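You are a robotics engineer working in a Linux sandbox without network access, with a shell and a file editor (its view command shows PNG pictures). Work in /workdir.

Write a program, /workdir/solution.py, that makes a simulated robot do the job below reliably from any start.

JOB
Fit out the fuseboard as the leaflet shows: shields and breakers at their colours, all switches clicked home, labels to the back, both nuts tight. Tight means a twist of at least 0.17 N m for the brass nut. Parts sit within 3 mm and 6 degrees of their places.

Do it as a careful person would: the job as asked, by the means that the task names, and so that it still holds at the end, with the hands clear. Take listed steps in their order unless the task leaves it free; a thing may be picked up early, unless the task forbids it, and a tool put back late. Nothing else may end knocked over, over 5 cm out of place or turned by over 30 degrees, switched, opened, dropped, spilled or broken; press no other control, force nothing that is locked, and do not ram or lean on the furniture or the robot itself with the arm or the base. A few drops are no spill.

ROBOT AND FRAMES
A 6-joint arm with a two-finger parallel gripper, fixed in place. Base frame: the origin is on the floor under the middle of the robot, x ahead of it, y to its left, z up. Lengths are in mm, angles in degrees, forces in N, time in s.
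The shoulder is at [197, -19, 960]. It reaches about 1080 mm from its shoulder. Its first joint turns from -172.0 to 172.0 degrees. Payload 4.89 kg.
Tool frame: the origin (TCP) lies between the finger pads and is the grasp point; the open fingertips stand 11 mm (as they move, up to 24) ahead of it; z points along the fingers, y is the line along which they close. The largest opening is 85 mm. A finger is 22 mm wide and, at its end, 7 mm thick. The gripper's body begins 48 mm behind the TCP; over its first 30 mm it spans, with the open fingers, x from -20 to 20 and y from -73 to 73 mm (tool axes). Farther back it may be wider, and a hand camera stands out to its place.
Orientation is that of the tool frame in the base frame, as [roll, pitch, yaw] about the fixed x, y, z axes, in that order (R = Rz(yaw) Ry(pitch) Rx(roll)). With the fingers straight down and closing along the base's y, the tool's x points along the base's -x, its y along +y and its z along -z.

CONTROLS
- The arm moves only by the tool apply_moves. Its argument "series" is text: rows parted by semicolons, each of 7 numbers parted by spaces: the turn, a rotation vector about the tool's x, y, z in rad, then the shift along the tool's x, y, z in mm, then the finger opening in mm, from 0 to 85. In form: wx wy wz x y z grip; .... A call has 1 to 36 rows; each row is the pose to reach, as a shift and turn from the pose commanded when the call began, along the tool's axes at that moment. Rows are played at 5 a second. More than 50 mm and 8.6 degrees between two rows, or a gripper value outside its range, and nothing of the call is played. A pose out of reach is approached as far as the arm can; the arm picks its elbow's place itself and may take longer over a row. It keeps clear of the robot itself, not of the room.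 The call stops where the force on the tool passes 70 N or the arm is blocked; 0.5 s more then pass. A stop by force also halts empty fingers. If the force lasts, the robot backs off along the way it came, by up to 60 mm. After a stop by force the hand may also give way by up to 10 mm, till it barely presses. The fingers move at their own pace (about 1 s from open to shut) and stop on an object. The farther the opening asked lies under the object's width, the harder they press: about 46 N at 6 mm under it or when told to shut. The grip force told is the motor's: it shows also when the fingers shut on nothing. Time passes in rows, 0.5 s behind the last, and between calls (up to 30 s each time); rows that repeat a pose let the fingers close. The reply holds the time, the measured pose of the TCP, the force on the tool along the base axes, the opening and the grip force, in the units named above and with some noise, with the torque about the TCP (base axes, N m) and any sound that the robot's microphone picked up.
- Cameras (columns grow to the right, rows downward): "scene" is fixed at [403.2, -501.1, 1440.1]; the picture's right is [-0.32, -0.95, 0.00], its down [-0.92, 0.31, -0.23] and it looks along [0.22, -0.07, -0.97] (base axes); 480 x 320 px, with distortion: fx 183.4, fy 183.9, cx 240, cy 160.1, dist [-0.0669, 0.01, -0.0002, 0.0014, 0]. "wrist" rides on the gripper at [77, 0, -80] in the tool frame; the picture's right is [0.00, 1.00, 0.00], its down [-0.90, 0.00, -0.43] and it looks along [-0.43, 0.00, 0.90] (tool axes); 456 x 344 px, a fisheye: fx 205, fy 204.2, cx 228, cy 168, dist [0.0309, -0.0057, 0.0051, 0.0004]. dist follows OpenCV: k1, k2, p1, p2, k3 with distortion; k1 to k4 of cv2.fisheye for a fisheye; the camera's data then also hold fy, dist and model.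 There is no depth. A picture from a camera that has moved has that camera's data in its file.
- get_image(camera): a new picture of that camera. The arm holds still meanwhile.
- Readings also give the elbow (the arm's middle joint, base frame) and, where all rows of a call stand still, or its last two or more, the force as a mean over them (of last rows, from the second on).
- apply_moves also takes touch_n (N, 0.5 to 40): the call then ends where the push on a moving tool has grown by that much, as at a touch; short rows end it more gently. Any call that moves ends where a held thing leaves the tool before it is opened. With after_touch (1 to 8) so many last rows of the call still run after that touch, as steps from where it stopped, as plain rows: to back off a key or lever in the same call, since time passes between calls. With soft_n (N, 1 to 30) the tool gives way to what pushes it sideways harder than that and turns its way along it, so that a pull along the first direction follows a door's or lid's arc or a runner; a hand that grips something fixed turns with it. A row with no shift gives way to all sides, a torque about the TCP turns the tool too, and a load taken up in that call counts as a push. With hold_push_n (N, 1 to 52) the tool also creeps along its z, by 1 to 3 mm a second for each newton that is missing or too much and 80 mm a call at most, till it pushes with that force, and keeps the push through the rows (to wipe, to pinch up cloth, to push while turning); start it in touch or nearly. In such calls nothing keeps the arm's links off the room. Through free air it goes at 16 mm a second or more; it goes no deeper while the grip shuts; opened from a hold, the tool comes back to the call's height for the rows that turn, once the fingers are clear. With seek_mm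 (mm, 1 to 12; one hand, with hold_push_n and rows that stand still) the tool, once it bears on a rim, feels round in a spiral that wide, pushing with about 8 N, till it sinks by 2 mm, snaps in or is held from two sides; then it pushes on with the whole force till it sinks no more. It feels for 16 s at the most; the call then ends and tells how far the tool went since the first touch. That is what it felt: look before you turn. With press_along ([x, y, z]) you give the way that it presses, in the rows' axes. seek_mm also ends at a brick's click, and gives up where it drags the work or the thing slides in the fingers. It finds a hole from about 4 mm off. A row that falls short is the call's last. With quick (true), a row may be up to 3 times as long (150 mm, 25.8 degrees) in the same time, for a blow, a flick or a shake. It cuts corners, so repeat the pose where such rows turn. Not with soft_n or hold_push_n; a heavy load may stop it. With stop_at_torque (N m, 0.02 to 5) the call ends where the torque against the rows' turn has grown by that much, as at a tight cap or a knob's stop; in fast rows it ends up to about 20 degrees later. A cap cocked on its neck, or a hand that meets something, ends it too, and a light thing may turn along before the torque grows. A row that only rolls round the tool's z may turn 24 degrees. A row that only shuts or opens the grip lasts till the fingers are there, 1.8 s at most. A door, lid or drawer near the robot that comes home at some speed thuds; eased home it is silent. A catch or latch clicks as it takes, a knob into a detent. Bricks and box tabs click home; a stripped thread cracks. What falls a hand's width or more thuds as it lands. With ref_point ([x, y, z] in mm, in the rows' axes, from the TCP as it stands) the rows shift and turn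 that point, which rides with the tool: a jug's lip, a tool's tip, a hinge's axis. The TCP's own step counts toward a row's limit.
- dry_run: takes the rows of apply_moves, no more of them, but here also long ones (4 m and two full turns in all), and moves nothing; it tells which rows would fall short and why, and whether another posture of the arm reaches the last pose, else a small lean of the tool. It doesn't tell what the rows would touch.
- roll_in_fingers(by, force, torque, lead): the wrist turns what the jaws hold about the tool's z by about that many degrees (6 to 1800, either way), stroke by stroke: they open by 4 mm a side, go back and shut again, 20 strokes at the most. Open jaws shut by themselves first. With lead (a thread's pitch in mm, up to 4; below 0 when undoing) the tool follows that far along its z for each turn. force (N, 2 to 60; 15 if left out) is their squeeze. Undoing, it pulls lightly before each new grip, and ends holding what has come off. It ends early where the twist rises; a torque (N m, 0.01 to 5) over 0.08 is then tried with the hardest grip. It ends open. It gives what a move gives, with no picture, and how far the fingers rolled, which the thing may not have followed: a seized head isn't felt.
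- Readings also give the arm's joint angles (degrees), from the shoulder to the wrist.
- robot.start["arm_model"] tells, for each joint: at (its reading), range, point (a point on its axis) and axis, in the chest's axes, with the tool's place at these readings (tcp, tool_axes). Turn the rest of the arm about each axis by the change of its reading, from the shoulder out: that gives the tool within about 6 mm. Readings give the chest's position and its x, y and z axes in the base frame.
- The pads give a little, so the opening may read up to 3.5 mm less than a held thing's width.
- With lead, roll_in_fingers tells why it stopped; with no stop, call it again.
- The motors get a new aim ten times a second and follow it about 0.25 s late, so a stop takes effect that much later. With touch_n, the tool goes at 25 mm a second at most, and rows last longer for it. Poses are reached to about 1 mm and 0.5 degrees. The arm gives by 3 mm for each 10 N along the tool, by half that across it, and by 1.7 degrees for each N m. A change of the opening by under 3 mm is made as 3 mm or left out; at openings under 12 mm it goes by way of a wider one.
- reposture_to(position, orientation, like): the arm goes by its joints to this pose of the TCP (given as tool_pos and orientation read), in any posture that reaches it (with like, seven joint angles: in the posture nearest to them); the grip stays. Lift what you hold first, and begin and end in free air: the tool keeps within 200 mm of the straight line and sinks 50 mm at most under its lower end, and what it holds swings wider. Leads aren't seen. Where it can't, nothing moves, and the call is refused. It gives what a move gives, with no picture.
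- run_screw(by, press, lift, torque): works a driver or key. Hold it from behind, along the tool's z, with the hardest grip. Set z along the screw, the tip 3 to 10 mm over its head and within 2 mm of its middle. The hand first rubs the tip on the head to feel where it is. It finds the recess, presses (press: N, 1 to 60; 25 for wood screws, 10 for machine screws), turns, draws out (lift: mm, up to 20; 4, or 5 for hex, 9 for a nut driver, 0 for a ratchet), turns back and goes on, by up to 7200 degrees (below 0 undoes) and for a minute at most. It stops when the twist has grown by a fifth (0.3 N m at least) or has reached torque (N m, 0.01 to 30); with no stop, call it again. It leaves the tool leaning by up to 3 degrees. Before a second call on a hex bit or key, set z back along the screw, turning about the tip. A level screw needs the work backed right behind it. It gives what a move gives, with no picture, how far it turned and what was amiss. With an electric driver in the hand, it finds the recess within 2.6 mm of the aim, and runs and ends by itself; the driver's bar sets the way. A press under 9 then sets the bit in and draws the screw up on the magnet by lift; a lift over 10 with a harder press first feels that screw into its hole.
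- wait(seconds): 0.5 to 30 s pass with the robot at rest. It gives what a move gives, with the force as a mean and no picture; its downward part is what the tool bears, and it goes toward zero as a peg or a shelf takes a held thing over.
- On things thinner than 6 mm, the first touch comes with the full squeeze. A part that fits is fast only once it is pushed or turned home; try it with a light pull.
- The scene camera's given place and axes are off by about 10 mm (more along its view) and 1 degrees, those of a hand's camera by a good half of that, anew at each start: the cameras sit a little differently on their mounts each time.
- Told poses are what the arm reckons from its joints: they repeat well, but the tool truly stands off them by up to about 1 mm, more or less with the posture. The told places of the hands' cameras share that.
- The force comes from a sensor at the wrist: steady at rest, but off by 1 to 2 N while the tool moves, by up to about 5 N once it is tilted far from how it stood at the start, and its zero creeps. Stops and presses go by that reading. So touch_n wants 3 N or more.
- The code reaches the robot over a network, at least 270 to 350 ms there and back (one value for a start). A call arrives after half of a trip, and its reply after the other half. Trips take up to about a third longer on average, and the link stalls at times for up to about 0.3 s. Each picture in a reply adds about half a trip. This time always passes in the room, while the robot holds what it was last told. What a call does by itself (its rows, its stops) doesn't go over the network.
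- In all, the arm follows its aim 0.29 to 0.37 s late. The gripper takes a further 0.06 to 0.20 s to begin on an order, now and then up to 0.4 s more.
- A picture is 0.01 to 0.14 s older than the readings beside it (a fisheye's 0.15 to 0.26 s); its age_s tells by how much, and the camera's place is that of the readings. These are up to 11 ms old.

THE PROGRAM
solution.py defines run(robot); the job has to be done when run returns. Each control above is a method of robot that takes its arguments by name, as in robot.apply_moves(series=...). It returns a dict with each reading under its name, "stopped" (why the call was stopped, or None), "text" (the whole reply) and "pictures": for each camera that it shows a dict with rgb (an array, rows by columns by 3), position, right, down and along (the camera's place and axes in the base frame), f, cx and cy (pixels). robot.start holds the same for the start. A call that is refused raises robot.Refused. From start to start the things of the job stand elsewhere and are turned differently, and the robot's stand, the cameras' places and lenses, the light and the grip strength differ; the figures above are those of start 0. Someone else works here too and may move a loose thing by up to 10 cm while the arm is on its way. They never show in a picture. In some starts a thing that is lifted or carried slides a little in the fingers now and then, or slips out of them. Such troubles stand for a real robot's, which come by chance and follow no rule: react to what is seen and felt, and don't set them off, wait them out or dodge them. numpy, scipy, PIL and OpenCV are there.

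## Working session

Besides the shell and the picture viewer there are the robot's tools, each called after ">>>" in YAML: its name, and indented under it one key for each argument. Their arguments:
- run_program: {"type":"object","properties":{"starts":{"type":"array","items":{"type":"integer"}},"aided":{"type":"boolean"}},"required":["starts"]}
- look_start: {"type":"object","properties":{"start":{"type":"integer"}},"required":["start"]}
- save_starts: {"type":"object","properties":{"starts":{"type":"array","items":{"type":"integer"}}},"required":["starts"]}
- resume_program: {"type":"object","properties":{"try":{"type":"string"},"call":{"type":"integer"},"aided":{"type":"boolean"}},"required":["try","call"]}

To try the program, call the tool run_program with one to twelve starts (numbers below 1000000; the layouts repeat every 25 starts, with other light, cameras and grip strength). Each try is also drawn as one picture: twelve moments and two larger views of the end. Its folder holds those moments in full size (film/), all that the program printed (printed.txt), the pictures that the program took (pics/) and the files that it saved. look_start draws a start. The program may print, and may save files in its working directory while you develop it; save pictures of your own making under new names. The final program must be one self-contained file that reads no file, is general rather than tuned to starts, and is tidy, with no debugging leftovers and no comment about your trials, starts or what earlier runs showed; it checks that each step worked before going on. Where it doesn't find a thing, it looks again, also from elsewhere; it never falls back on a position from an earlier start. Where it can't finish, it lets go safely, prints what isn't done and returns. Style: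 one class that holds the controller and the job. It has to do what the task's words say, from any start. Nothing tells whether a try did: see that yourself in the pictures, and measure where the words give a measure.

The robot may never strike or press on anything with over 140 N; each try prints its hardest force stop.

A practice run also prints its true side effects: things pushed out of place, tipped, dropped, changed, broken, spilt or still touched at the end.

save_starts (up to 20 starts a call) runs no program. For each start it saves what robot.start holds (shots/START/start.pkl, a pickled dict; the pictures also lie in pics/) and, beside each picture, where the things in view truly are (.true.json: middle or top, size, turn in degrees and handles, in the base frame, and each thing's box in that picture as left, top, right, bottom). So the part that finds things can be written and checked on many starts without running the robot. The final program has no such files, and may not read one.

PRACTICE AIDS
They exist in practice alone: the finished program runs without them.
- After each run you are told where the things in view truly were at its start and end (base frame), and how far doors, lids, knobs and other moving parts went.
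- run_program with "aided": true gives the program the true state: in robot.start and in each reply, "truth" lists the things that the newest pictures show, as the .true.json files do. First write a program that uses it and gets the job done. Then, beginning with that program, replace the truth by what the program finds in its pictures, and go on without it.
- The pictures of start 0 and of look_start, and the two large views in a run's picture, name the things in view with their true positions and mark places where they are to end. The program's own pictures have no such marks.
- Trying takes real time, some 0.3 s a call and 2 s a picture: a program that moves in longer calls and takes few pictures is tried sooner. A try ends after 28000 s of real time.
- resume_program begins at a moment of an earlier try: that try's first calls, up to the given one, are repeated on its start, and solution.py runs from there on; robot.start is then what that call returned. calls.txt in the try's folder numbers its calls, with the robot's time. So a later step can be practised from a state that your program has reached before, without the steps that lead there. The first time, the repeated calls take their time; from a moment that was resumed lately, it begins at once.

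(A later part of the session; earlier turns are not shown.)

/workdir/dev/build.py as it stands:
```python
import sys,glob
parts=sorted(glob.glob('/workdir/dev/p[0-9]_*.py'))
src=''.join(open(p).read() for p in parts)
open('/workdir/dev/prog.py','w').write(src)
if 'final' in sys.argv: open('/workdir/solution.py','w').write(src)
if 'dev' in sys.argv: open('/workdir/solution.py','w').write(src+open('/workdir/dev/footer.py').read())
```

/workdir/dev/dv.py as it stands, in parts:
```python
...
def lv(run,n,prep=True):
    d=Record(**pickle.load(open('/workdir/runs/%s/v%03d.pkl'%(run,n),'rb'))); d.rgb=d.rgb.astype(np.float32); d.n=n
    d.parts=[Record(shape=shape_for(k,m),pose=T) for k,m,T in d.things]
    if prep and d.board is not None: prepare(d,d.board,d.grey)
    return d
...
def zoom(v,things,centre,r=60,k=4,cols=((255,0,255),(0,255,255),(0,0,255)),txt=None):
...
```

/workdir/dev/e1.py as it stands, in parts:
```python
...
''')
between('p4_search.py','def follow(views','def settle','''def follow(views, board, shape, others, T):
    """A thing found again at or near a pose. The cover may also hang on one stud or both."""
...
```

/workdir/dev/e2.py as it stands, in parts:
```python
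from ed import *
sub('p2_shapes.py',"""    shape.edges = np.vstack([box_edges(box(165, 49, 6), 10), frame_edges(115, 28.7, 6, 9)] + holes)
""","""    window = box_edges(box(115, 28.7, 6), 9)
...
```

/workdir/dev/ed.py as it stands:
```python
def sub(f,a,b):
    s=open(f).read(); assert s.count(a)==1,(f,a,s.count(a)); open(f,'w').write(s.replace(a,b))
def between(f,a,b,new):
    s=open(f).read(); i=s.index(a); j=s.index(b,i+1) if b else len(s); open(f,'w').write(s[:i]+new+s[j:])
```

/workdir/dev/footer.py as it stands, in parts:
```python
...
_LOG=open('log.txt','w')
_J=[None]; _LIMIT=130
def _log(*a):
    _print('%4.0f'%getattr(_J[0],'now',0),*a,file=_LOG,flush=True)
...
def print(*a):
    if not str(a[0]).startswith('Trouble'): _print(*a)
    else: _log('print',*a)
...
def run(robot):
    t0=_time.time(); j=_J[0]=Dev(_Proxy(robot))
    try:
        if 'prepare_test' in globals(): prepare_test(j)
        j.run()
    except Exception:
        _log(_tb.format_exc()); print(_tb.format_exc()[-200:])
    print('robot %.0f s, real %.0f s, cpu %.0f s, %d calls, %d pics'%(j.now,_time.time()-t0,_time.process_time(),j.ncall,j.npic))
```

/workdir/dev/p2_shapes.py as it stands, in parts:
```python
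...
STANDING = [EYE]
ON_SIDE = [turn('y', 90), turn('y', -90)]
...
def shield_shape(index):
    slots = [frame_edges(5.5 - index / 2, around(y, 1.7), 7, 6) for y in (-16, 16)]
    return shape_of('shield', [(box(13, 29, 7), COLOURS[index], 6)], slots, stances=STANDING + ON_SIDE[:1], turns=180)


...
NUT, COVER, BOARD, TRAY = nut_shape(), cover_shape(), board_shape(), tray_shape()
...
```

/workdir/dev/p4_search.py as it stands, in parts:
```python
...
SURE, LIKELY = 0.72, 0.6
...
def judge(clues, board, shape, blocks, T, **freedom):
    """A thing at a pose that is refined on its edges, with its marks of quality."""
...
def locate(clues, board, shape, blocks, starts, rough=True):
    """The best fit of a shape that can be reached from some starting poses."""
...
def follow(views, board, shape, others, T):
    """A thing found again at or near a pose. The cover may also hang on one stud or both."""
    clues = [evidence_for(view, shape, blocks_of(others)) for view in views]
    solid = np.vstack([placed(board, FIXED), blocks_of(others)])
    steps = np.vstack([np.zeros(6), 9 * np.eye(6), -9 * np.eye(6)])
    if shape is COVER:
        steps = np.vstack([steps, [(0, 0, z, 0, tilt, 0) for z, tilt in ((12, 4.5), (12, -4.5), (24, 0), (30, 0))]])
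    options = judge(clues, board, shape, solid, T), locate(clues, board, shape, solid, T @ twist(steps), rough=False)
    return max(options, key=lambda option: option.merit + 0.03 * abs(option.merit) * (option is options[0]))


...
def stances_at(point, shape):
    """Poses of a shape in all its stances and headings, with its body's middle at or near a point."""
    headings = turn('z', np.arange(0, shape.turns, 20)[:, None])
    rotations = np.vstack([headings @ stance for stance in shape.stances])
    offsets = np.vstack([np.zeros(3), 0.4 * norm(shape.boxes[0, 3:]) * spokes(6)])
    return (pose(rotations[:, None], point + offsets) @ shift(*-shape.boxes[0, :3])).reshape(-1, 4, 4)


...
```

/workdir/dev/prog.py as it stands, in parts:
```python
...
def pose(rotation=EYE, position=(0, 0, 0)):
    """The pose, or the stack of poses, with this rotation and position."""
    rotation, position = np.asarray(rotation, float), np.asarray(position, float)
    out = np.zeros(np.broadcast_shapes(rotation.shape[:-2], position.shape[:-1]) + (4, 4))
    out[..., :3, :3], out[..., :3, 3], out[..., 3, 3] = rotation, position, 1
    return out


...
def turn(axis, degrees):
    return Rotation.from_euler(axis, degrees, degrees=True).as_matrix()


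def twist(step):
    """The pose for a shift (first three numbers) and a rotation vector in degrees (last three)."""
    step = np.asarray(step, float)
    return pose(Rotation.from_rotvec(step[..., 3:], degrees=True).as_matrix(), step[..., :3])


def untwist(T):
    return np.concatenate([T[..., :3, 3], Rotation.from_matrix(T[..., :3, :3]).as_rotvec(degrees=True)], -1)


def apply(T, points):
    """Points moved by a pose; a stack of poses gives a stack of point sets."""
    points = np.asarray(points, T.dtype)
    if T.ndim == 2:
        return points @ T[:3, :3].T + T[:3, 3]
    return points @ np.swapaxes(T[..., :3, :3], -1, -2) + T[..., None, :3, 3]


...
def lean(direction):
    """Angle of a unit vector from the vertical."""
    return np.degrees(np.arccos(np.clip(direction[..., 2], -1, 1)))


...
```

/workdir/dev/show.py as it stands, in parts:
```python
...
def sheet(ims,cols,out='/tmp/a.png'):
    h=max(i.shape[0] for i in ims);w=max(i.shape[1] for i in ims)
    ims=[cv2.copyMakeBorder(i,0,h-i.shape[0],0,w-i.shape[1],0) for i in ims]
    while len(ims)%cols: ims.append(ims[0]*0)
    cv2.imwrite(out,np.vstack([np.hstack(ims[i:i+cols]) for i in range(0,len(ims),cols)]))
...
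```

```bash
cd /workdir/dev; python - <<'E'
from ed import *
sub('p2_shapes.py',"slots, stances=STANDING + ON_SIDE[:1], turns=180)","slots, turns=180,\n                    stances=STANDING + ON_SIDE[:1] + [turn('y', 45), turn('y', -45)])")
sub('p4_search.py',"""    options = judge(clues, board, shape, solid, T), locate(clues, board, shape, solid, T @ twist(steps), rough=False)
    return""","""    options = [judge(clues, board, shape, solid, T), locate(clues, board, shape, solid, T @ twist(steps), rough=False)]
    if len(views) > 1 and shape is not COVER and max(option.quality for option in options) < SURE:
        options.append(locate(clues, board, shape, solid, stances_at(apply(T, shape.boxes[0, :3]), shape)))
    return""")
sub('footer.py',"_LIMIT=130","_LIMIT=2400")
sub('footer.py',"_log(_tb.format_exc()); print(_tb.format_exc()[-200:])","_log(_tb.format_exc()); print(_tb.format_exc()[-60:])")
E
python build.py dev; cat > t_f.py <<'E'
from dv import *
import sys
R=sys.argv[1]; kind=sys.argv[2]; ns=list(map(int,sys.argv[3:]))
vs=[lv(R,n) for n in ns]; v=vs[-1]
look=v.camera[:3,3]+v.camera[:3,2]*0
c=min([p for p in v.parts if kind in (p.shape.kind,p.shape.material)],key=lambda p:sum(norm(p.pose[:2,3]-w.camera[:2,3]) for w in vs))
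t=time.time(); f=follow(vs,v.board,c.shape,[p for p in v.parts if p is not c],c.pose)
print(ns,'q%.2f m%.0f'%(f.quality,f.merit),untwist(inv(v.board)@f.pose).round(1),'tilt',lean(f.pose[:3,2]).round(),'%.1fs'%(time.time()-t))
sheet([zoom(w,[f],f.pose[:3,3],r=60,k=4) for w in vs],3)
E
python t_f.py 016_start1 green 26 27
```

```text
[26, 27] q0.88 m5216 [-390.5  -93.9    1.8  -62.1    4.   163.2] tilt 42.0 0.1s
```

>>> run_program:
  starts: [1,2,3,6,7,8,10,14,17,18,22,23]
  aided: true

```text
start 1: the program ran to its end; ended at 1239 s after 578 calls; force stops 0; side effects: fb breaker kitchen on the floor; picture: runs/017_start1/film.png
truly, at the start (base frame, mm): green shield middle [594.0, -171.0, 753.0], turned -141.0 degrees; red shield middle [477.0, -314.0, 758.0], turned 31.0 degrees; yellow shield middle [466.0, -193.0, 758.0], turned -135.0 degrees; blue shield middle [510.0, -93.0, 756.0], turned -158.0 degrees; orange shield middle [531.0, -233.0, 758.0], turned -173.0 degrees; white shield middle [423.0, -235.0, 758.0], turned -135.0 degrees; cover frame middle [270.0, -400.0, 757.0], turned -135.0 degrees; green-labelled breaker middle [165.0, -699.0, 787.0], turned -135.0 degrees; red-labelled breaker middle [78.0, -515.0, 763.0], turned -19.0 degrees; yellow-labelled breaker middle [122.0, -741.0, 787.0], turned -135.0 degrees; blue-labelled breaker middle [14.0, -574.0, 763.0], turned -60.0 degrees; orange-labelled breaker middle [80.0, -614.0, 787.0], turned -135.0 degrees; white-labelled breaker middle [207.0, -657.0, 787.0], turned -135.0 degrees; main switch block middle [701.0, -278.0, 767.0], turned 45.0 degrees; brass nut middle [552.0, -374.0, 761.0], turned 31.0 degrees; brass nut middle [645.0, -419.0, 752.0], turned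 40.0 degrees
truly, at the end (base frame, mm): green shield middle [453.0, -445.0, 793.0], turned -135.0 degrees; red shield middle [431.0, -466.0, 793.0], turned 45.0 degrees; yellow shield middle [410.0, -487.0, 793.0], turned -135.0 degrees; blue shield middle [389.0, -508.0, 793.0], turned -135.0 degrees; orange shield middle [368.0, -529.0, 793.0], turned -135.0 degrees; white shield middle [347.0, -550.0, 793.0], turned -135.0 degrees; cover frame middle [270.0, -400.0, 757.0], turned -135.0 degrees; green-labelled breaker middle [453.0, -444.0, 811.0], turned -135.0 degrees; red-labelled breaker middle [-152.0, -375.0, 12.0], turned 173.0 degrees; yellow-labelled breaker middle [122.0, -741.0, 787.0], turned -135.0 degrees; blue-labelled breaker middle [419.0, -201.0, 763.0], turned -50.0 degrees; orange-labelled breaker middle [80.0, -614.0, 787.0], turned -135.0 degrees; white-labelled breaker middle [207.0, -657.0, 787.0], turned -135.0 degrees; main switch block middle [701.0, -278.0, 767.0], turned 45.0 degrees; brass nut middle [552.0, -374.0, 761.0], turned 31.0 degrees; brass nut middle [645.0, -419.0, 752.0], turned 40.0 degrees
Not done: red breaker, yellow breaker, blue breaker, orange breaker, white breaker, main switch, cover frame, left nut, right nut
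robot 1238 s, real 2148 s, cpu 118 s, 345 calls, 234 pics

start 2: the program ran to its end; ended at 1422 s after 459 calls; force stops 0; side effects: none; picture: runs/017_start2/film.png
truly, at the start (base frame, mm): green shield middle [646.0, -319.0, 758.0], turned -156.0 degrees; red shield middle [526.0, -408.0, 758.0], turned -135.0 degrees; yellow shield middle [467.0, -269.0, 758.0], turned 116.0 degrees; blue shield middle [549.0, -249.0, 758.0], turned 11.0 degrees; orange shield middle [568.0, -366.0, 758.0], turned -135.0 degrees; white shield middle [410.0, -320.0, 758.0], turned -124.0 degrees; cover frame middle [305.0, -506.0, 757.0], turned -135.0 degrees; green-labelled breaker middle [200.0, -805.0, 787.0], turned -135.0 degrees; red-labelled breaker middle [201.0, -705.0, 786.0], turned -109.0 degrees; yellow-labelled breaker middle [157.0, -847.0, 787.0], turned -135.0 degrees; blue-labelled breaker middle [73.0, -763.0, 787.0], turned -135.0 degrees; orange-labelled breaker middle [32.0, -684.0, 763.0], turned -7.0 degrees; white-labelled breaker middle [242.0, -763.0, 787.0], turned -135.0 degrees; main switch block middle [701.0, -474.0, 770.0], turned -46.0 degrees; brass nut middle [627.0, -440.0, 761.0], turned -21.0 degrees; brass nut middle [600.0, -498.0, 761.0], turned -165.0 degrees
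truly, at the end (base frame, mm): cover frame middle [419.0, -621.0, 806.0], turned -135.0 degrees; green-labelled breaker middle [488.0, -551.0, 811.0], turned -135.0 degrees; red-labelled breaker middle [467.0, -572.0, 811.0], turned -135.0 degrees; yellow-labelled breaker middle [446.0, -593.0, 811.0], turned -135.0 degrees; blue-labelled breaker middle [425.0, -615.0, 811.0], turned -135.0 degrees; orange-labelled breaker middle [404.0, -636.0, 811.0], turned -135.0 degrees; white-labelled breaker middle [382.0, -657.0, 811.0], turned -135.0 degrees; main switch block middle [353.0, -686.0, 808.0], turned -135.0 degrees; brass nut middle [315.0, -725.0, 823.0], turned -58.0 degrees; brass nut middle [524.0, -516.0, 823.0], turned -180.0 degrees; spare fuseboard middle [411.0, -612.0, 787.0], turned -135.0 degrees; grey work board middle [369.0, -569.0, 758.0], turned -135.0 degrees; leaflet middle [545.0, -799.0, 873.0], turned -134.0 degrees
The fuseboard is fitted out.
robot 1422 s, real 3237 s, cpu 64 s, 322 calls, 138 pics

start 3: the program ran to its end; ended at 1690 s after 551 calls; force stops 0; side effects: none; picture: runs/017_start3/film.png
truly, at the start (base frame, mm): green shield middle [666.0, -295.0, 758.0], turned 166.0 degrees; red shield middle [561.0, -373.0, 758.0], turned -135.0 degrees; yellow shield middle [558.0, -279.0, 758.0], turned 104.0 degrees; blue shield middle [545.0, -194.0, 758.0], turned 34.0 degrees; orange shield middle [604.0, -330.0, 758.0], turned -135.0 degrees; white shield middle [487.0, -248.0, 758.0], turned 123.0 degrees; cover frame middle [341.0, -471.0, 757.0], turned -135.0 degrees; green-labelled breaker middle [235.0, -770.0, 787.0], turned -135.0 degrees; red-labelled breaker middle [216.0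, -651.0, 787.0], turned -77.0 degrees; yellow-labelled breaker middle [180.0, -817.0, 787.0], turned 126.0 degrees; blue-labelled breaker middle [46.0, -698.0, 763.0], turned -82.0 degrees; orange-labelled breaker middle [95.0, -616.0, 763.0], turned 147.0 degrees; white-labelled breaker middle [278.0, -727.0, 787.0], turned -135.0 degrees; main switch block middle [754.0, -333.0, 768.0], turned 45.0 degrees; brass nut middle [632.0, -415.0, 761.0], turned -135.0 degrees; brass nut middle [692.0, -430.0, 761.0], turned -99.0 degrees
truly, at the end (base frame, mm): cover frame middle [454.0, -585.0, 806.0], turned -135.0 degrees; green-labelled breaker middle [524.0, -516.0, 811.0], turned -135.0 degrees; red-labelled breaker middle [502.0, -537.0, 811.0], turned -135.0 degrees; yellow-labelled breaker middle [481.0, -558.0, 811.0], turned -135.0 degrees; blue-labelled breaker middle [460.0, -579.0, 811.0], turned -135.0 degrees; orange-labelled breaker middle [439.0, -600.0, 811.0], turned -135.0 degrees; white-labelled breaker middle [417.0, -622.0, 811.0], turned -135.0 degrees; main switch block middle [388.0, -651.0, 808.0], turned -135.0 degrees; brass nut middle [559.0, -481.0, 823.0], turned -151.0 degrees; brass nut middle [349.0, -689.0, 823.0], turned -142.0 degrees; spare fuseboard middle [446.0, -576.0, 787.0], turned -135.0 degrees; grey work board middle [404.0, -534.0, 758.0], turned -135.0 degrees; leaflet middle [601.0, -752.0, 873.0], turned -134.0 degrees
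The fuseboard is fitted out.
robot 1690 s, real 3615 s, cpu 72 s, 388 calls, 164 pics

start 6: the program ran to its end; ended at 1779 s after 583 calls; force stops 0; side effects: none; picture: runs/017_start6/film.png
truly, at the start (base frame, mm): green shield middle [540.0, -323.0, 758.0], turned -135.0 degrees; red shield middle [455.0, -408.0, 758.0], turned -135.0 degrees; yellow shield middle [421.0, -283.0, 758.0], turned -136.0 degrees; blue shield middle [478.0, -204.0, 757.0], turned -66.0 degrees; orange shield middle [498.0, -366.0, 758.0], turned -135.0 degrees; white shield middle [375.0, -341.0, 758.0], turned -97.0 degrees; cover frame middle [234.0, -506.0, 757.0], turned -135.0 degrees; green-labelled breaker middle [129.0, -805.0, 787.0], turned -135.0 degrees; red-labelled breaker middle [41.0, -619.0, 763.0], turned -25.0 degrees; yellow-labelled breaker middle [87.0, -847.0, 787.0], turned -135.0 degrees; blue-labelled breaker middle [-40.0, -681.0, 763.0], turned 150.0 degrees; orange-labelled breaker middle [64.0, -750.0, 787.0], turned 20.0 degrees; white-labelled breaker middle [172.0, -763.0, 787.0], turned -135.0 degrees; main switch block middle [676.0, -425.0, 770.0], turned -4.0 degrees; brass nut middle [591.0, -491.0, 761.0], turned 108.0 degrees; brass nut middle [655.0, -480.0, 752.0], turned 51.0 degrees
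truly, at the end (base frame, mm): cover frame middle [348.0, -620.0, 806.0], turned 45.0 degrees; green-labelled breaker middle [417.0, -551.0, 811.0], turned -135.0 degrees; red-labelled breaker middle [396.0, -572.0, 811.0], turned -135.0 degrees; yellow-labelled breaker middle [375.0, -593.0, 811.0], turned -134.0 degrees; blue-labelled breaker middle [354.0, -615.0, 811.0], turned -134.0 degrees; orange-labelled breaker middle [333.0, -636.0, 811.0], turned -135.0 degrees; white-labelled breaker middle [312.0, -657.0, 811.0], turned -135.0 degrees; main switch block middle [283.0, -686.0, 808.0], turned -135.0 degrees; brass nut middle [453.0, -515.0, 823.0], turned 82.0 degrees; brass nut middle [244.0, -725.0, 823.0], turned -77.0 degrees; spare fuseboard middle [340.0, -612.0, 787.0], turned -135.0 degrees; grey work board middle [298.0, -569.0, 758.0], turned -135.0 degrees; leaflet middle [494.0, -780.0, 873.0], turned -132.0 degrees
The fuseboard is fitted out.
robot 1779 s, real 3935 s, cpu 84 s, 412 calls, 172 pics

start 7: the program ran to its end; ended at 1443 s after 474 calls; force stops 0; side effects: none; picture: runs/017_start7/film.png
truly, at the start (base frame, mm): green shield middle [593.0, -381.0, 754.0], turned -169.0 degrees; red shield middle [422.0, -462.0, 758.0], turned -139.0 degrees; yellow shield middle [424.0, -380.0, 758.0], turned -136.0 degrees; blue shield middle [461.0, -283.0, 758.0], turned 129.0 degrees; orange shield middle [497.0, -437.0, 758.0], turned -135.0 degrees; white shield middle [368.0, -400.0, 758.0], turned 64.0 degrees; cover frame middle [234.0, -577.0, 757.0], turned -135.0 degrees; green-labelled breaker middle [129.0, -876.0, 787.0], turned -135.0 degrees; red-labelled breaker middle [87.0, -748.0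, 787.0], turned -135.0 degrees; yellow-labelled breaker middle [87.0, -918.0, 787.0], turned -135.0 degrees; blue-labelled breaker middle [2.0, -833.0, 787.0], turned -135.0 degrees; orange-labelled breaker middle [-3.0, -744.0, 763.0], turned -51.0 degrees; white-labelled breaker middle [171.0, -833.0, 787.0], turned -135.0 degrees; main switch block middle [600.0, -483.0, 791.0], turned -135.0 degrees; brass nut middle [496.0, -552.0, 761.0], turned -163.0 degrees; brass nut middle [578.0, -546.0, 761.0], turned -142.0 degrees
truly, at the end (base frame, mm): cover frame middle [347.0, -691.0, 806.0], turned 45.0 degrees; green-labelled breaker middle [417.0, -622.0, 811.0], turned -135.0 degrees; red-labelled breaker middle [396.0, -643.0, 811.0], turned -135.0 degrees; yellow-labelled breaker middle [375.0, -664.0, 811.0], turned -135.0 degrees; blue-labelled breaker middle [353.0, -685.0, 811.0], turned -135.0 degrees; orange-labelled breaker middle [332.0, -707.0, 811.0], turned -136.0 degrees; white-labelled breaker middle [311.0, -728.0, 811.0], turned -135.0 degrees; main switch block middle [282.0, -757.0, 808.0], turned -136.0 degrees; brass nut middle [453.0, -587.0, 823.0], turned -175.0 degrees; brass nut middle [243.0, -795.0, 823.0], turned 168.0 degrees; spare fuseboard middle [339.0, -683.0, 787.0], turned -135.0 degrees; grey work board middle [298.0, -640.0, 758.0], turned -135.0 degrees; leaflet middle [527.0, -820.0, 873.0], turned -136.0 degrees
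The fuseboard is fitted out.
robot 1442 s, real 3354 s, cpu 72 s, 333 calls, 142 pics

start 8: the simulator could not run this start; take another

start 10: the program ran to its end; ended at 1534 s after 523 calls; force stops 0; side effects: none; picture: runs/017_start10/film.png
truly, at the start (base frame, mm): green shield middle [646.0, -217.0, 758.0], turned -135.0 degrees; red shield middle [561.0, -302.0, 758.0], turned -135.0 degrees; yellow shield middle [531.0, -175.0, 758.0], turned -115.0 degrees; blue shield middle [604.0, -150.0, 758.0], turned 130.0 degrees; orange shield middle [604.0, -260.0, 758.0], turned -135.0 degrees; white shield middle [460.0, -201.0, 758.0], turned -107.0 degrees; cover frame middle [340.0, -400.0, 757.0], turned -135.0 degrees; green-labelled breaker middle [235.0, -699.0, 787.0], turned -135.0 degrees; red-labelled breaker middle [230.0, -623.0, 763.0], turned -34.0 degrees; yellow-labelled breaker middle [193.0, -741.0, 787.0], turned -135.0 degrees; blue-labelled breaker middle [49.0, -623.0, 763.0], turned -148.0 degrees; orange-labelled breaker middle [150.0, -614.0, 787.0], turned -135.0 degrees; white-labelled breaker middle [278.0, -657.0, 787.0], turned -135.0 degrees; main switch block middle [783.0, -354.0, 767.0], turned -45.0 degrees; brass nut middle [651.0, -341.0, 761.0], turned 75.0 degrees; brass nut middle [711.0, -390.0, 761.0], turned -40.0 degrees
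truly, at the end (base frame, mm): cover frame middle [453.0, -516.0, 806.0], turned 45.0 degrees; green-labelled breaker middle [524.0, -446.0, 811.0], turned -135.0 degrees; red-labelled breaker middle [503.0, -467.0, 811.0], turned -135.0 degrees; yellow-labelled breaker middle [481.0, -488.0, 811.0], turned -135.0 degrees; blue-labelled breaker middle [460.0, -509.0, 811.0], turned -135.0 degrees; orange-labelled breaker middle [439.0, -530.0, 811.0], turned -135.0 degrees; white-labelled breaker middle [418.0, -552.0, 811.0], turned -135.0 degrees; main switch block middle [389.0, -581.0, 808.0], turned -135.0 degrees; brass nut middle [559.0, -410.0, 823.0], turned 61.0 degrees; brass nut middle [350.0, -619.0, 823.0], turned -110.0 degrees; spare fuseboard middle [446.0, -506.0, 787.0], turned -135.0 degrees; grey work board middle [404.0, -464.0, 758.0], turned -135.0 degrees; leaflet middle [620.0, -658.0, 873.0], turned -133.0 degrees
The fuseboard is fitted out.
robot 1534 s, real 3428 s, cpu 73 s, 370 calls, 154 pics

start 14: the program did not end by itself; ended at 110 s after 56 calls; force stops 0; side effects: none; picture: runs/017_start14/film.png
truly, at the start (base frame, mm): green shield middle [573.0, -220.0, 754.0], turned 77.0 degrees; red shield middle [455.0, -338.0, 758.0], turned -135.0 degrees; yellow shield middle [418.0, -187.0, 758.0], turned -134.0 degrees; blue shield middle [513.0, -160.0, 755.0], turned 146.0 degrees; orange shield middle [497.0, -295.0, 758.0], turned -135.0 degrees; white shield middle [406.0, -284.0, 758.0], turned 151.0 degrees; cover frame middle [228.0, -426.0, 757.0], turned -127.0 degrees; green-labelled breaker middle [129.0, -734.0, 787.0], turned -135.0 degrees; red-labelled breaker middle [35.0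, -563.0, 763.0], turned -90.0 degrees; yellow-labelled breaker middle [87.0, -777.0, 787.0], turned -135.0 degrees; blue-labelled breaker middle [-37.0, -646.0, 763.0], turned -51.0 degrees; orange-labelled breaker middle [74.0, -709.0, 763.0], turned -52.0 degrees; white-labelled breaker middle [171.0, -692.0, 787.0], turned -135.0 degrees; main switch block middle [584.0, -350.0, 791.0], turned 103.0 degrees; brass nut middle [547.0, -400.0, 761.0], turned 36.0 degrees; brass nut middle [617.0, -416.0, 761.0], turned 2.0 degrees
truly, at the end (base frame, mm): green shield middle [573.0, -220.0, 754.0], turned 77.0 degrees; red shield middle [455.0, -338.0, 758.0], turned -135.0 degrees; yellow shield middle [418.0, -187.0, 758.0], turned -134.0 degrees; blue shield middle [513.0, -160.0, 755.0], turned 146.0 degrees; orange shield middle [497.0, -295.0, 758.0], turned -135.0 degrees; white shield middle [406.0, -284.0, 758.0], turned 151.0 degrees; cover frame middle [228.0, -426.0, 757.0], turned -127.0 degrees; green-labelled breaker middle [129.0, -734.0, 787.0], turned -135.0 degrees; red-labelled breaker middle [35.0, -563.0, 763.0], turned -90.0 degrees; yellow-labelled breaker middle [87.0, -777.0, 787.0], turned -135.0 degrees; blue-labelled breaker middle [-37.0, -646.0, 763.0], turned -51.0 degrees; orange-labelled breaker middle [74.0, -709.0, 763.0], turned -52.0 degrees; white-labelled breaker middle [171.0, -692.0, 787.0], turned -135.0 degrees; main switch block middle [584.0, -350.0, 791.0], turned 103.0 degrees; brass nut middle [547.0, -400.0, 761.0], turned 36.0 degrees; brass nut middle [617.0, -416.0, 761.0], turned 2.0 degrees

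start 17: the program ran to its end; ended at 2162 s after 759 calls; force stops 0; side effects: none; picture: runs/017_start17/film.png
truly, at the start (base frame, mm): green shield middle [729.0, -235.0, 755.0], turned 82.0 degrees; red shield middle [597.0, -338.0, 758.0], turned -135.0 degrees; yellow shield middle [572.0, -228.0, 758.0], turned -135.0 degrees; blue shield middle [590.0, -136.0, 758.0], turned 108.0 degrees; orange shield middle [683.0, -286.0, 758.0], turned -155.0 degrees; white shield middle [529.0, -270.0, 758.0], turned -135.0 degrees; cover frame middle [376.0, -435.0, 757.0], turned -135.0 degrees; green-labelled breaker middle [271.0, -734.0, 787.0], turned -135.0 degrees; red-labelled breaker middle [266.0, -555.0, 775.0], turned 49.0 degrees; yellow-labelled breaker middle [228.0, -777.0, 787.0], turned -135.0 degrees; blue-labelled breaker middle [187.0, -730.0, 763.0], turned -43.0 degrees; orange-labelled breaker middle [138.0, -615.0, 763.0], turned -60.0 degrees; white-labelled breaker middle [313.0, -692.0, 787.0], turned -135.0 degrees; main switch block middle [774.0, -397.0, 771.0], turned -45.0 degrees; brass nut middle [672.0, -344.0, 761.0], turned 132.0 degrees; brass nut middle [680.0, -492.0, 761.0], turned -37.0 degrees
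truly, at the end (base frame, mm): cover frame middle [490.0, -550.0, 806.0], turned 45.0 degrees; green-labelled breaker middle [559.0, -480.0, 811.0], turned -135.0 degrees; red-labelled breaker middle [538.0, -501.0, 811.0], turned -135.0 degrees; yellow-labelled breaker middle [516.0, -522.0, 811.0], turned -136.0 degrees; blue-labelled breaker middle [495.0, -544.0, 811.0], turned -135.0 degrees; orange-labelled breaker middle [474.0, -565.0, 811.0], turned -135.0 degrees; white-labelled breaker middle [453.0, -586.0, 811.0], turned -135.0 degrees; main switch block middle [424.0, -615.0, 808.0], turned -135.0 degrees; brass nut middle [385.0, -654.0, 823.0], turned 74.0 degrees; brass nut middle [594.0, -445.0, 823.0], turned -78.0 degrees; spare fuseboard middle [481.0, -541.0, 787.0], turned -135.0 degrees; grey work board middle [439.0, -499.0, 758.0], turned -135.0 degrees; leaflet middle [652.0, -711.0, 874.0], turned -134.0 degrees
The fuseboard is fitted out.
robot 2162 s, real 4212 s, cpu 124 s, 499 calls, 261 pics

start 18: the simulator could not run this start; take another

start 22: the simulator could not run this start; take another

start 23: the simulator could not run this start; take another
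```

```bash
cd /workdir; ls runs | tail -14; for s in 1 2 3 6 7 8 10 14 17 18 22 23; do f=runs/017_start$s/log.txt; [ -f $f ] && echo "start $s: $(wc -l < $f) lines, $(grep -c TROUBLE $f) troubles; last: $(tail -1 $f | cut -c1-110)"; done; free -m | head -2
```

```text
015_start8
016_start1
017_start1
017_start10
017_start14
017_start17
017_start18
017_start2
017_start22
017_start23
017_start3
017_start6
017_start7
017_start8
start 1: 310 lines, 6 troubles; last: 1231     height 0.4 F0.3
start 2: 297 lines, 0 troubles; last: 1415     follow nut v[136, 137, 138] q0.60 a1481 (148.2 -0.2 71.8|1 4 100) moved 0.2/169.5 ERR(1 -1 -1 t4/0)
start 3: 353 lines, 2 troubles; last: 1682     follow nut v[162, 163, 164] q0.59 a1468 (147.8 0.2 71.6|3 3 118) moved 0.3/166.9 ERR(-0 0 -1 t4/0)
start 6: 372 lines, 2 troubles; last: 1772     follow nut v[170, 171, 172] q0.59 a1520 (148.0 1.0 71.1|5 -5 140) moved 1.2/170.2 ERR(-1 -0 -0 t5/0)
start 7: 306 lines, 0 troubles; last: 1435     follow nut v[140, 141, 142] q0.60 a1433 (148.5 0.5 70.7|4 1 71) moved 1.3/176.4 ERR(1 0 -1 t4/0)
start 8: 1 lines, 0 troubles; last:   29 board [ 454.4 -583.7  751.1    0.     0.  -135. ] [ 1.6 -5.1  8.4  0.1 -0.2 -0.1]
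start 10: 338 lines, 0 troubles; last: 1527     follow nut v[152, 153, 154] q0.59 a1585 (147.7 0.3 71.5|-7 1 -162) moved 0.5/27.7 ERR(0 0 -1 t5/0)
start 14: 15 lines, 0 troubles; last:  102   pick green_sh (-391.8 -74.1 3.0|25 -6 -147) w58/74 lean 19/0 -> (-98.0 -0.0 42.0|-0 -0 180)
start 17: 452 lines, 6 troubles; last: 2154     follow nut v[259, 260, 261] q0.59 a1578 (147.7 0.4 71.5|-4 4 -128) moved 0.6/9.3 ERR(-1 -0 -2 t5/0)
start 18: 2 lines, 0 troubles; last:   86     search cover want 1: q0.92(0.2 -160.5 5.1|-1 -0 -0)
start 22: 2 lines, 0 troubles; last:   83     search cover want 1: q0.95(0.1 -161.1 5.4|-0 -0 0)
start 23: 2 lines, 0 troubles; last:   83     search cover want 1: q0.94(-0.3 -161.1 5.5|-1 0 0)
               total        used        free      shared  buff/cache   available
Mem:            3984         285        3785          13          74        3698
```

```bash
cd /workdir; grep -n "TROUBLE" runs/017_start*/log.txt | cut -c6-110 | sed 's/log.txt//' | head -70
```

```text
017_start1/:59: 242 !! TROUBLE stopped in row 4: the held thing left the tool; the commanded pose 
017_start1/:178: 628 !! TROUBLE stopped in row 14: the held thing left the tool; the commanded pos
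017_start1/:200: 677 !! TROUBLE no grasp for the red breaker
017_start1/:223: 788 !! TROUBLE no grasp for the red breaker
017_start1/:234: 820 !! TROUBLE no grasp for the red breaker
017_start1/:268:1007 !! TROUBLE no grasp for the red breaker
017_start17/:144: 648 !! TROUBLE no grasp for the red breaker
017_start17/:177: 843 !! TROUBLE no grasp for the red breaker
017_start17/:189: 875 !! TROUBLE no grasp for the red breaker
017_start17/:201: 910 !! TROUBLE no grasp for the red breaker
017_start17/:213: 942 !! TROUBLE no grasp for the red breaker
017_start17/:225: 974 !! TROUBLE no grasp for the red breaker
017_start3/:78: 367 !! TROUBLE the grasp on a shield failed
017_start3/:82: 376 !! TROUBLE a shield is not where it was
017_start6/:322:1416 !! TROUBLE the grasp on a nut failed
017_start6/:339:1515 !! TROUBLE a nut is not where it was
```

```bash
cd /workdir; sed -n '50,72p;168,240p' runs/017_start1/log.txt | cut -c1-165 | grep -v refit
```

```text
 217 == advance yellow shield call 107
 225     follow yellow_sh v[42, 43] q1.02 a3529 (-284.9 -169.1 7.1|2 1 -179) moved 0.5/4.5 ERR(-0 -0 0 t1/0)
 225     follow orange_sh v[42, 43] q0.99 a3247 (-303.1 -94.5 7.0|1 -1 143) moved 0.4/2.5 ERR(-0 -0 -0 t1/0)
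 225     follow white_sh v[42, 43] q0.88 a3020 (-224.4 -169.2 6.9|4 1 -179) moved 0.5/0.9 ERR(0 0 -0 t2/0)
 225   pick yellow_sh (-284.9 -169.1 7.1|2 1 -179) w58/74 lean 1/0 -> (-38.0 0.0 42.0|0 0 180)
 229     follow yellow_sh v[44] q0.98 a1805 (-283.8 -169.1 5.6|3 1 -180) moved 1.9/1.2 ERR(1 -0 -1 t2/0)
 238     gap 58.0 (-284.9 -169.1 7.1|-0 0 -180)  ERR(-0 -0 0 t0/0)
 242     call (-239.4 -137.8 90.2) F [-0.4 -0.8 -0.5] g 18.9 row 4: the held thing left the tool; the commanded pose is n
 242 print Trouble: stopped in row 4: the held thing left the tool; the commanded pose is now the measured one
 242 !! TROUBLE stopped in row 4: the held thing left the tool; the commanded pose is now the measured one
 246 == audit
 258     follow green_sh v[45, 46, 47] q0.95 a3525 (-97.5 0.2 42.0|1 -1 -180) moved 0.5/0.9 ERR(0 -1 -0 t1/0)
 258     follow red_sh v[45, 46, 47] q0.85 a4098 (-68.0 -0.1 42.2|4 1 180) moved 0.2/2.5 ERR(-1 -0 0 t3/0)
 258 == advance yellow shield call 126
 258 == hunt True
 276     follow blue_sh v[51, 50, 52] q0.95 a2769 (-386.4 -208.1 3.9|-36 -8 155) moved 0.8/0.5 ERR(0 -0 -1 t26/26)
 276     follow orange_sh v[50, 49, 51, 48] q0.98 a4195 (-303.0 -94.1 6.9|2 -1 142) moved 0.1/1.1 ERR(-0 -0 -0 t2/0)
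 276     follow white_sh v[49, 48, 50, 52] q0.98 a4408 (-224.9 -168.6 6.4|0 0 -180) moved 0.8/2.1 ERR(-0 0 -1 t0/0)
 276     follow nut v[49, 50] q0.91 a577 (-218.0 20.2 9.9|3 7 136) moved 0.4/1.9 ERR(-0 -0 -0 t6/0)
 276     search yellow_sh want 1: q1.01(-289.4 -168.2 6.5|7 -1 176)
 276 == advance yellow shield call 136
 284     follow yellow_sh v[53, 54] q1.00 a3693 (-289.0 -168.7 7.2|1 -0 176) moved 0.9/3.9 ERR(0 -0 0 t1/0)
 596     height 1.0 F-0.2
 596     height 1.0 F-0.2
 599 == advance red breaker call 279
 607     follow breaker v[95, 96] q0.90 a6090 (226.7 -143.6 35.4|2 1 -180) moved 1.8/0.9 ERR(1 -1 -1 t1/0)
 607     follow breaker v[95, 96] q0.84 a5615 (286.3 -143.6 36.9|-1 -2 1) moved 1.1/2.6 ERR(1 -1 1 t2/0)
 607   pick breaker (226.7 -143.6 35.4|2 1 -180) w52/68 lean 1/0 -> (-68.0 0.0 59.3|0 0 -0)
 612     follow breaker v[97] q0.86 a2876 (228.4 -142.8 31.9|-0 0 -179) moved 4.0/1.8 ERR(2 0 -4 t0/0)
 621     gap 52.1 (226.5 -143.5 35.8|-0 0 -179)  ERR(0 -0 -0 t0/0)
 628     call (102.2 -82.6 185.0) F [-0.8 -0.2  0.5] g 24.8 row 14: the held thing left the tool; the commanded pose is 
 628 print Trouble: stopped in row 14: the held thing left the tool; the commanded pose is now the measured one
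 628 !! TROUBLE stopped in row 14: the held thing left the tool; the commanded pose is now the measured one
 630     call (102.2 -82.5 200.1) F [-0.7 -0.8 -0.2] g 0.0  heard: thud
 631 == audit
 645     follow red_sh v[98, 99, 100] q0.87 a3795 (-67.5 -0.5 42.7|0 0 180) moved 1.0/0.1 ERR(-0 -1 1 t0/0)
 645     follow yellow_sh v[98, 99, 100] q0.88 a4008 (-37.7 -0.4 42.3|0 -0 180) moved 0.5/0.1 ERR(-0 -1 0 t0/0)
 645     follow blue_sh v[98, 99, 100] q0.91 a3982 (-7.8 0.2 42.0|0 0 180) moved 0.3/0.5 ERR(0 0 -0 t0/0)
 645     follow orange_sh v[98, 99, 100] q0.85 a3940 (22.0 0.0 41.8|1 -0 180) moved 0.2/0.8 ERR(0 -0 -0 t1/0)
 645     follow white_sh v[98, 99, 100] q0.86 a3892 (51.5 0.3 41.8|-1 2 -180) moved 0.6/1.3 ERR(-0 0 -0 t1/0)
 645     follow breaker v[98, 99, 100] q0.75 a7688 (-98.8 0.4 59.7|0 1 1) moved 1.0/1.1 ERR(-0 0 -0 t1/0)
 645 == advance red breaker call 298
 645 == hunt True
 664     follow cover v[104, 105, 101] q0.91 a29482 (0.5 -160.7 4.5|-1 0 0) moved 0.9/0.5 ERR(0 -0 -2 t1/0)
 664     follow breaker v[102, 101, 103] q0.89 a6060 (226.6 -23.9 35.9|-0 -1 -2) moved 1.2/3.1 ERR(0 -1 -0 t1/0)
 664     follow breaker v[101, 102] q0.85 a2923 (347.1 -23.6 35.6|-1 -1 -1) moved 0.7/1.0 ERR(1 -0 -0 t1/0)
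 664     follow breaker v[101, 105] q0.85 a4234 (287.3 -143.4 34.8|0 -0 -1) moved 2.2/2.3 ERR(1 -0 -1 t0/0)
 664     follow breaker v[101, 105] q0.85 a2800 (304.3 -218.5 11.9|-105 -41 -100) moved 1.5/5.1 ERR(-0 -1 -0 t93/90)
 664     search breaker want 1: q0.61(226.6 -23.8 36.2|-0 -1 -2)
 664 == advance red breaker call 308
 677     follow breaker v[106, 107] q0.59 a5958 (226.1 -24.2 35.8|-2 -0 -0) moved 0.7/2.2 ERR(-0 -1 -0 t2/0)
 677     follow breaker v[106, 107] q0.58 a6125 (226.0 -24.2 35.9|-2 -0 -0) moved 0.7/2.2 ERR(-0 -1 -0 t2/0)
 677 print Trouble: no grasp for the red breaker
 677 !! TROUBLE no grasp for the red breaker
 680 == advance red breaker call 313
 680 == hunt True
 697     follow breaker v[109, 110, 108, 111] q0.85 a10093 (226.4 -24.1 36.2|-1 -1 -0) moved 0.5/0.6 ERR(0 -1 0 t1/0)
 697     follow breaker v[108, 109, 112, 110] q0.86 a7606 (346.7 -22.8 35.6|1 -1 -1) moved 0.9/1.1 ERR(1 1 -0 t1/0)
 697     follow breaker v[112, 111] q0.86 a4896 (287.0 -143.6 34.0|-0 -0 -1) moved 0.9/1.0 ERR(1 -1 -2 t0/0)
 697     follow breaker v[112, 111] q0.84 a2902 (305.0 -218.9 10.0|-104 -41 -101) moved 2.0/0.8 ERR(1 -1 -2 t92/90)
 697     search breaker want 1: 
 697 == advance red breaker call 323
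 697 == hunt False
 774     follow cover v[124, 125, 123] q0.96 a30601 (0.3 -160.8 5.2|-1 0 0) moved 0.8/0.3 ERR(0 -0 -1 t1/0)
 774     follow breaker v[130, 131, 129, 115] q0.90 a9438 (226.3 -23.3 36.1|-0 -1 0) moved 0.9/1.2 ERR(0 -0 0 t1/0)
 774     follow breaker v[130, 128, 129, 131] q0.89 a8309 (346.6 -23.2 35.8|-0 -0 -1) moved 0.5/0.9 ERR(1 0 -0 t1/0)
 774     follow breaker v[128, 129, 127, 126] q0.81 a10059 (286.2 -142.6 36.0|1 0 -0) moved 2.4/1.6 ERR(0 0 -0 t1/0)
 774     follow breaker v[127, 126] q0.84 a3916 (304.5 -218.4 10.9|-102 -41 -102) moved 1.1/2.4 ERR(0 -0 -1 t90/90)
 774     follow main v[117, 118, 116, 119] q0.80 a10776 (-391.6 57.3 16.1|-70 -72 -95) moved 1.0/0.6 ERR(-0 -0 0 t85/85)
 774     follow nut v[116, 113, 117, 122] q0.98 a1561 (-218.1 20.5 9.1|0 7 136) moved 0.9/2.4 ERR(-0 0 -1 t5/0)
 774     follow nut v[116, 117, 113] q0.75 a867 (-251.6 120.8 1.2|68 -65 61) moved 0.6/177.1 ERR(0 3 0 t88/88)
 774     search breaker want 1: q0.61(346.6 -23.0 35.8|0 -0 -1)
 774 == advance red breaker call 361
 788     follow breaker v[132, 133] q0.60 a6162 (346.2 -23.8 36.9|-1 0 0) moved 1.4/1.6 ERR(0 -0 1 t1/0)
 788     follow breaker v[132, 133] q0.61 a6217 (346.1 -23.8 36.8|-1 0 0) moved 1.3/1.7 ERR(0 -0 1 t1/0)
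 788 print Trouble: no grasp for the red breaker
 788 !! TROUBLE no grasp for the red breaker
 792 == advance red breaker call 366
 792 == hunt True
 808     follow breaker v[136, 137, 135, 138] q0.92 a8905 (225.7 -22.6 36.1|1 0 1) moved 0.9/1.1 ERR(-1 0 0 t1/0)
 808     follow breaker v[135, 134, 136, 138] q0.90 a9684 (346.0 -23.2 36.2|-0 1 -0) moved 0.9/0.9 ERR(0 0 0 t1/0)
 808     follow breaker v[137, 138, 134] q0.86 a7386 (285.9 -143.3 36.0|-1 0 1) moved 0.8/2.1 ERR(0 -0 -0 t1/0)
 808     search breaker want 1: q0.62(225.6 -23.2 36.3|-0 0 1)
 808 == advance red breaker call 376
 820     follow breaker v[139, 140] q0.59 a6187 (226.1 -24.2 35.8|-2 -0 0) moved 1.2/1.8 ERR(-0 -1 -0 t2/0)
 820     follow breaker v[139, 140] q0.60 a6150 (226.1 -24.2 35.9|-2 -0 0) moved 1.7/2.3 ERR(-0 -1 -0 t2/0)
 820 print Trouble: no grasp for the red breaker
 820 !! TROUBLE no grasp for the red breaker
 823 == advance red breaker call 381
 823 == hunt True
 840     follow breaker v[142, 143, 141, 144] q0.86 a10095 (226.3 -23.6 35.7|-1 -0 -1) moved 0.7/1.5 ERR(0 -1 -0 t1/0)
 840     follow breaker v[141, 142, 145, 143] q0.86 a7613 (346.7 -22.6 35.3|1 -1 -1) moved 1.3/1.9 ERR(1 1 -1 t1/0)
 840     follow breaker v[145, 144] q0.85 a4877 (287.2 -143.9 33.9|-1 -0 -2) moved 2.5/2.9 ERR(1 -1 -2 t1/0)
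 840     follow breaker v[145, 144] q0.83 a2978 (305.1 -218.9 9.5|-104 -41 -100) moved 1.6/2.1 ERR(1 -1 -3 t92/90)
```

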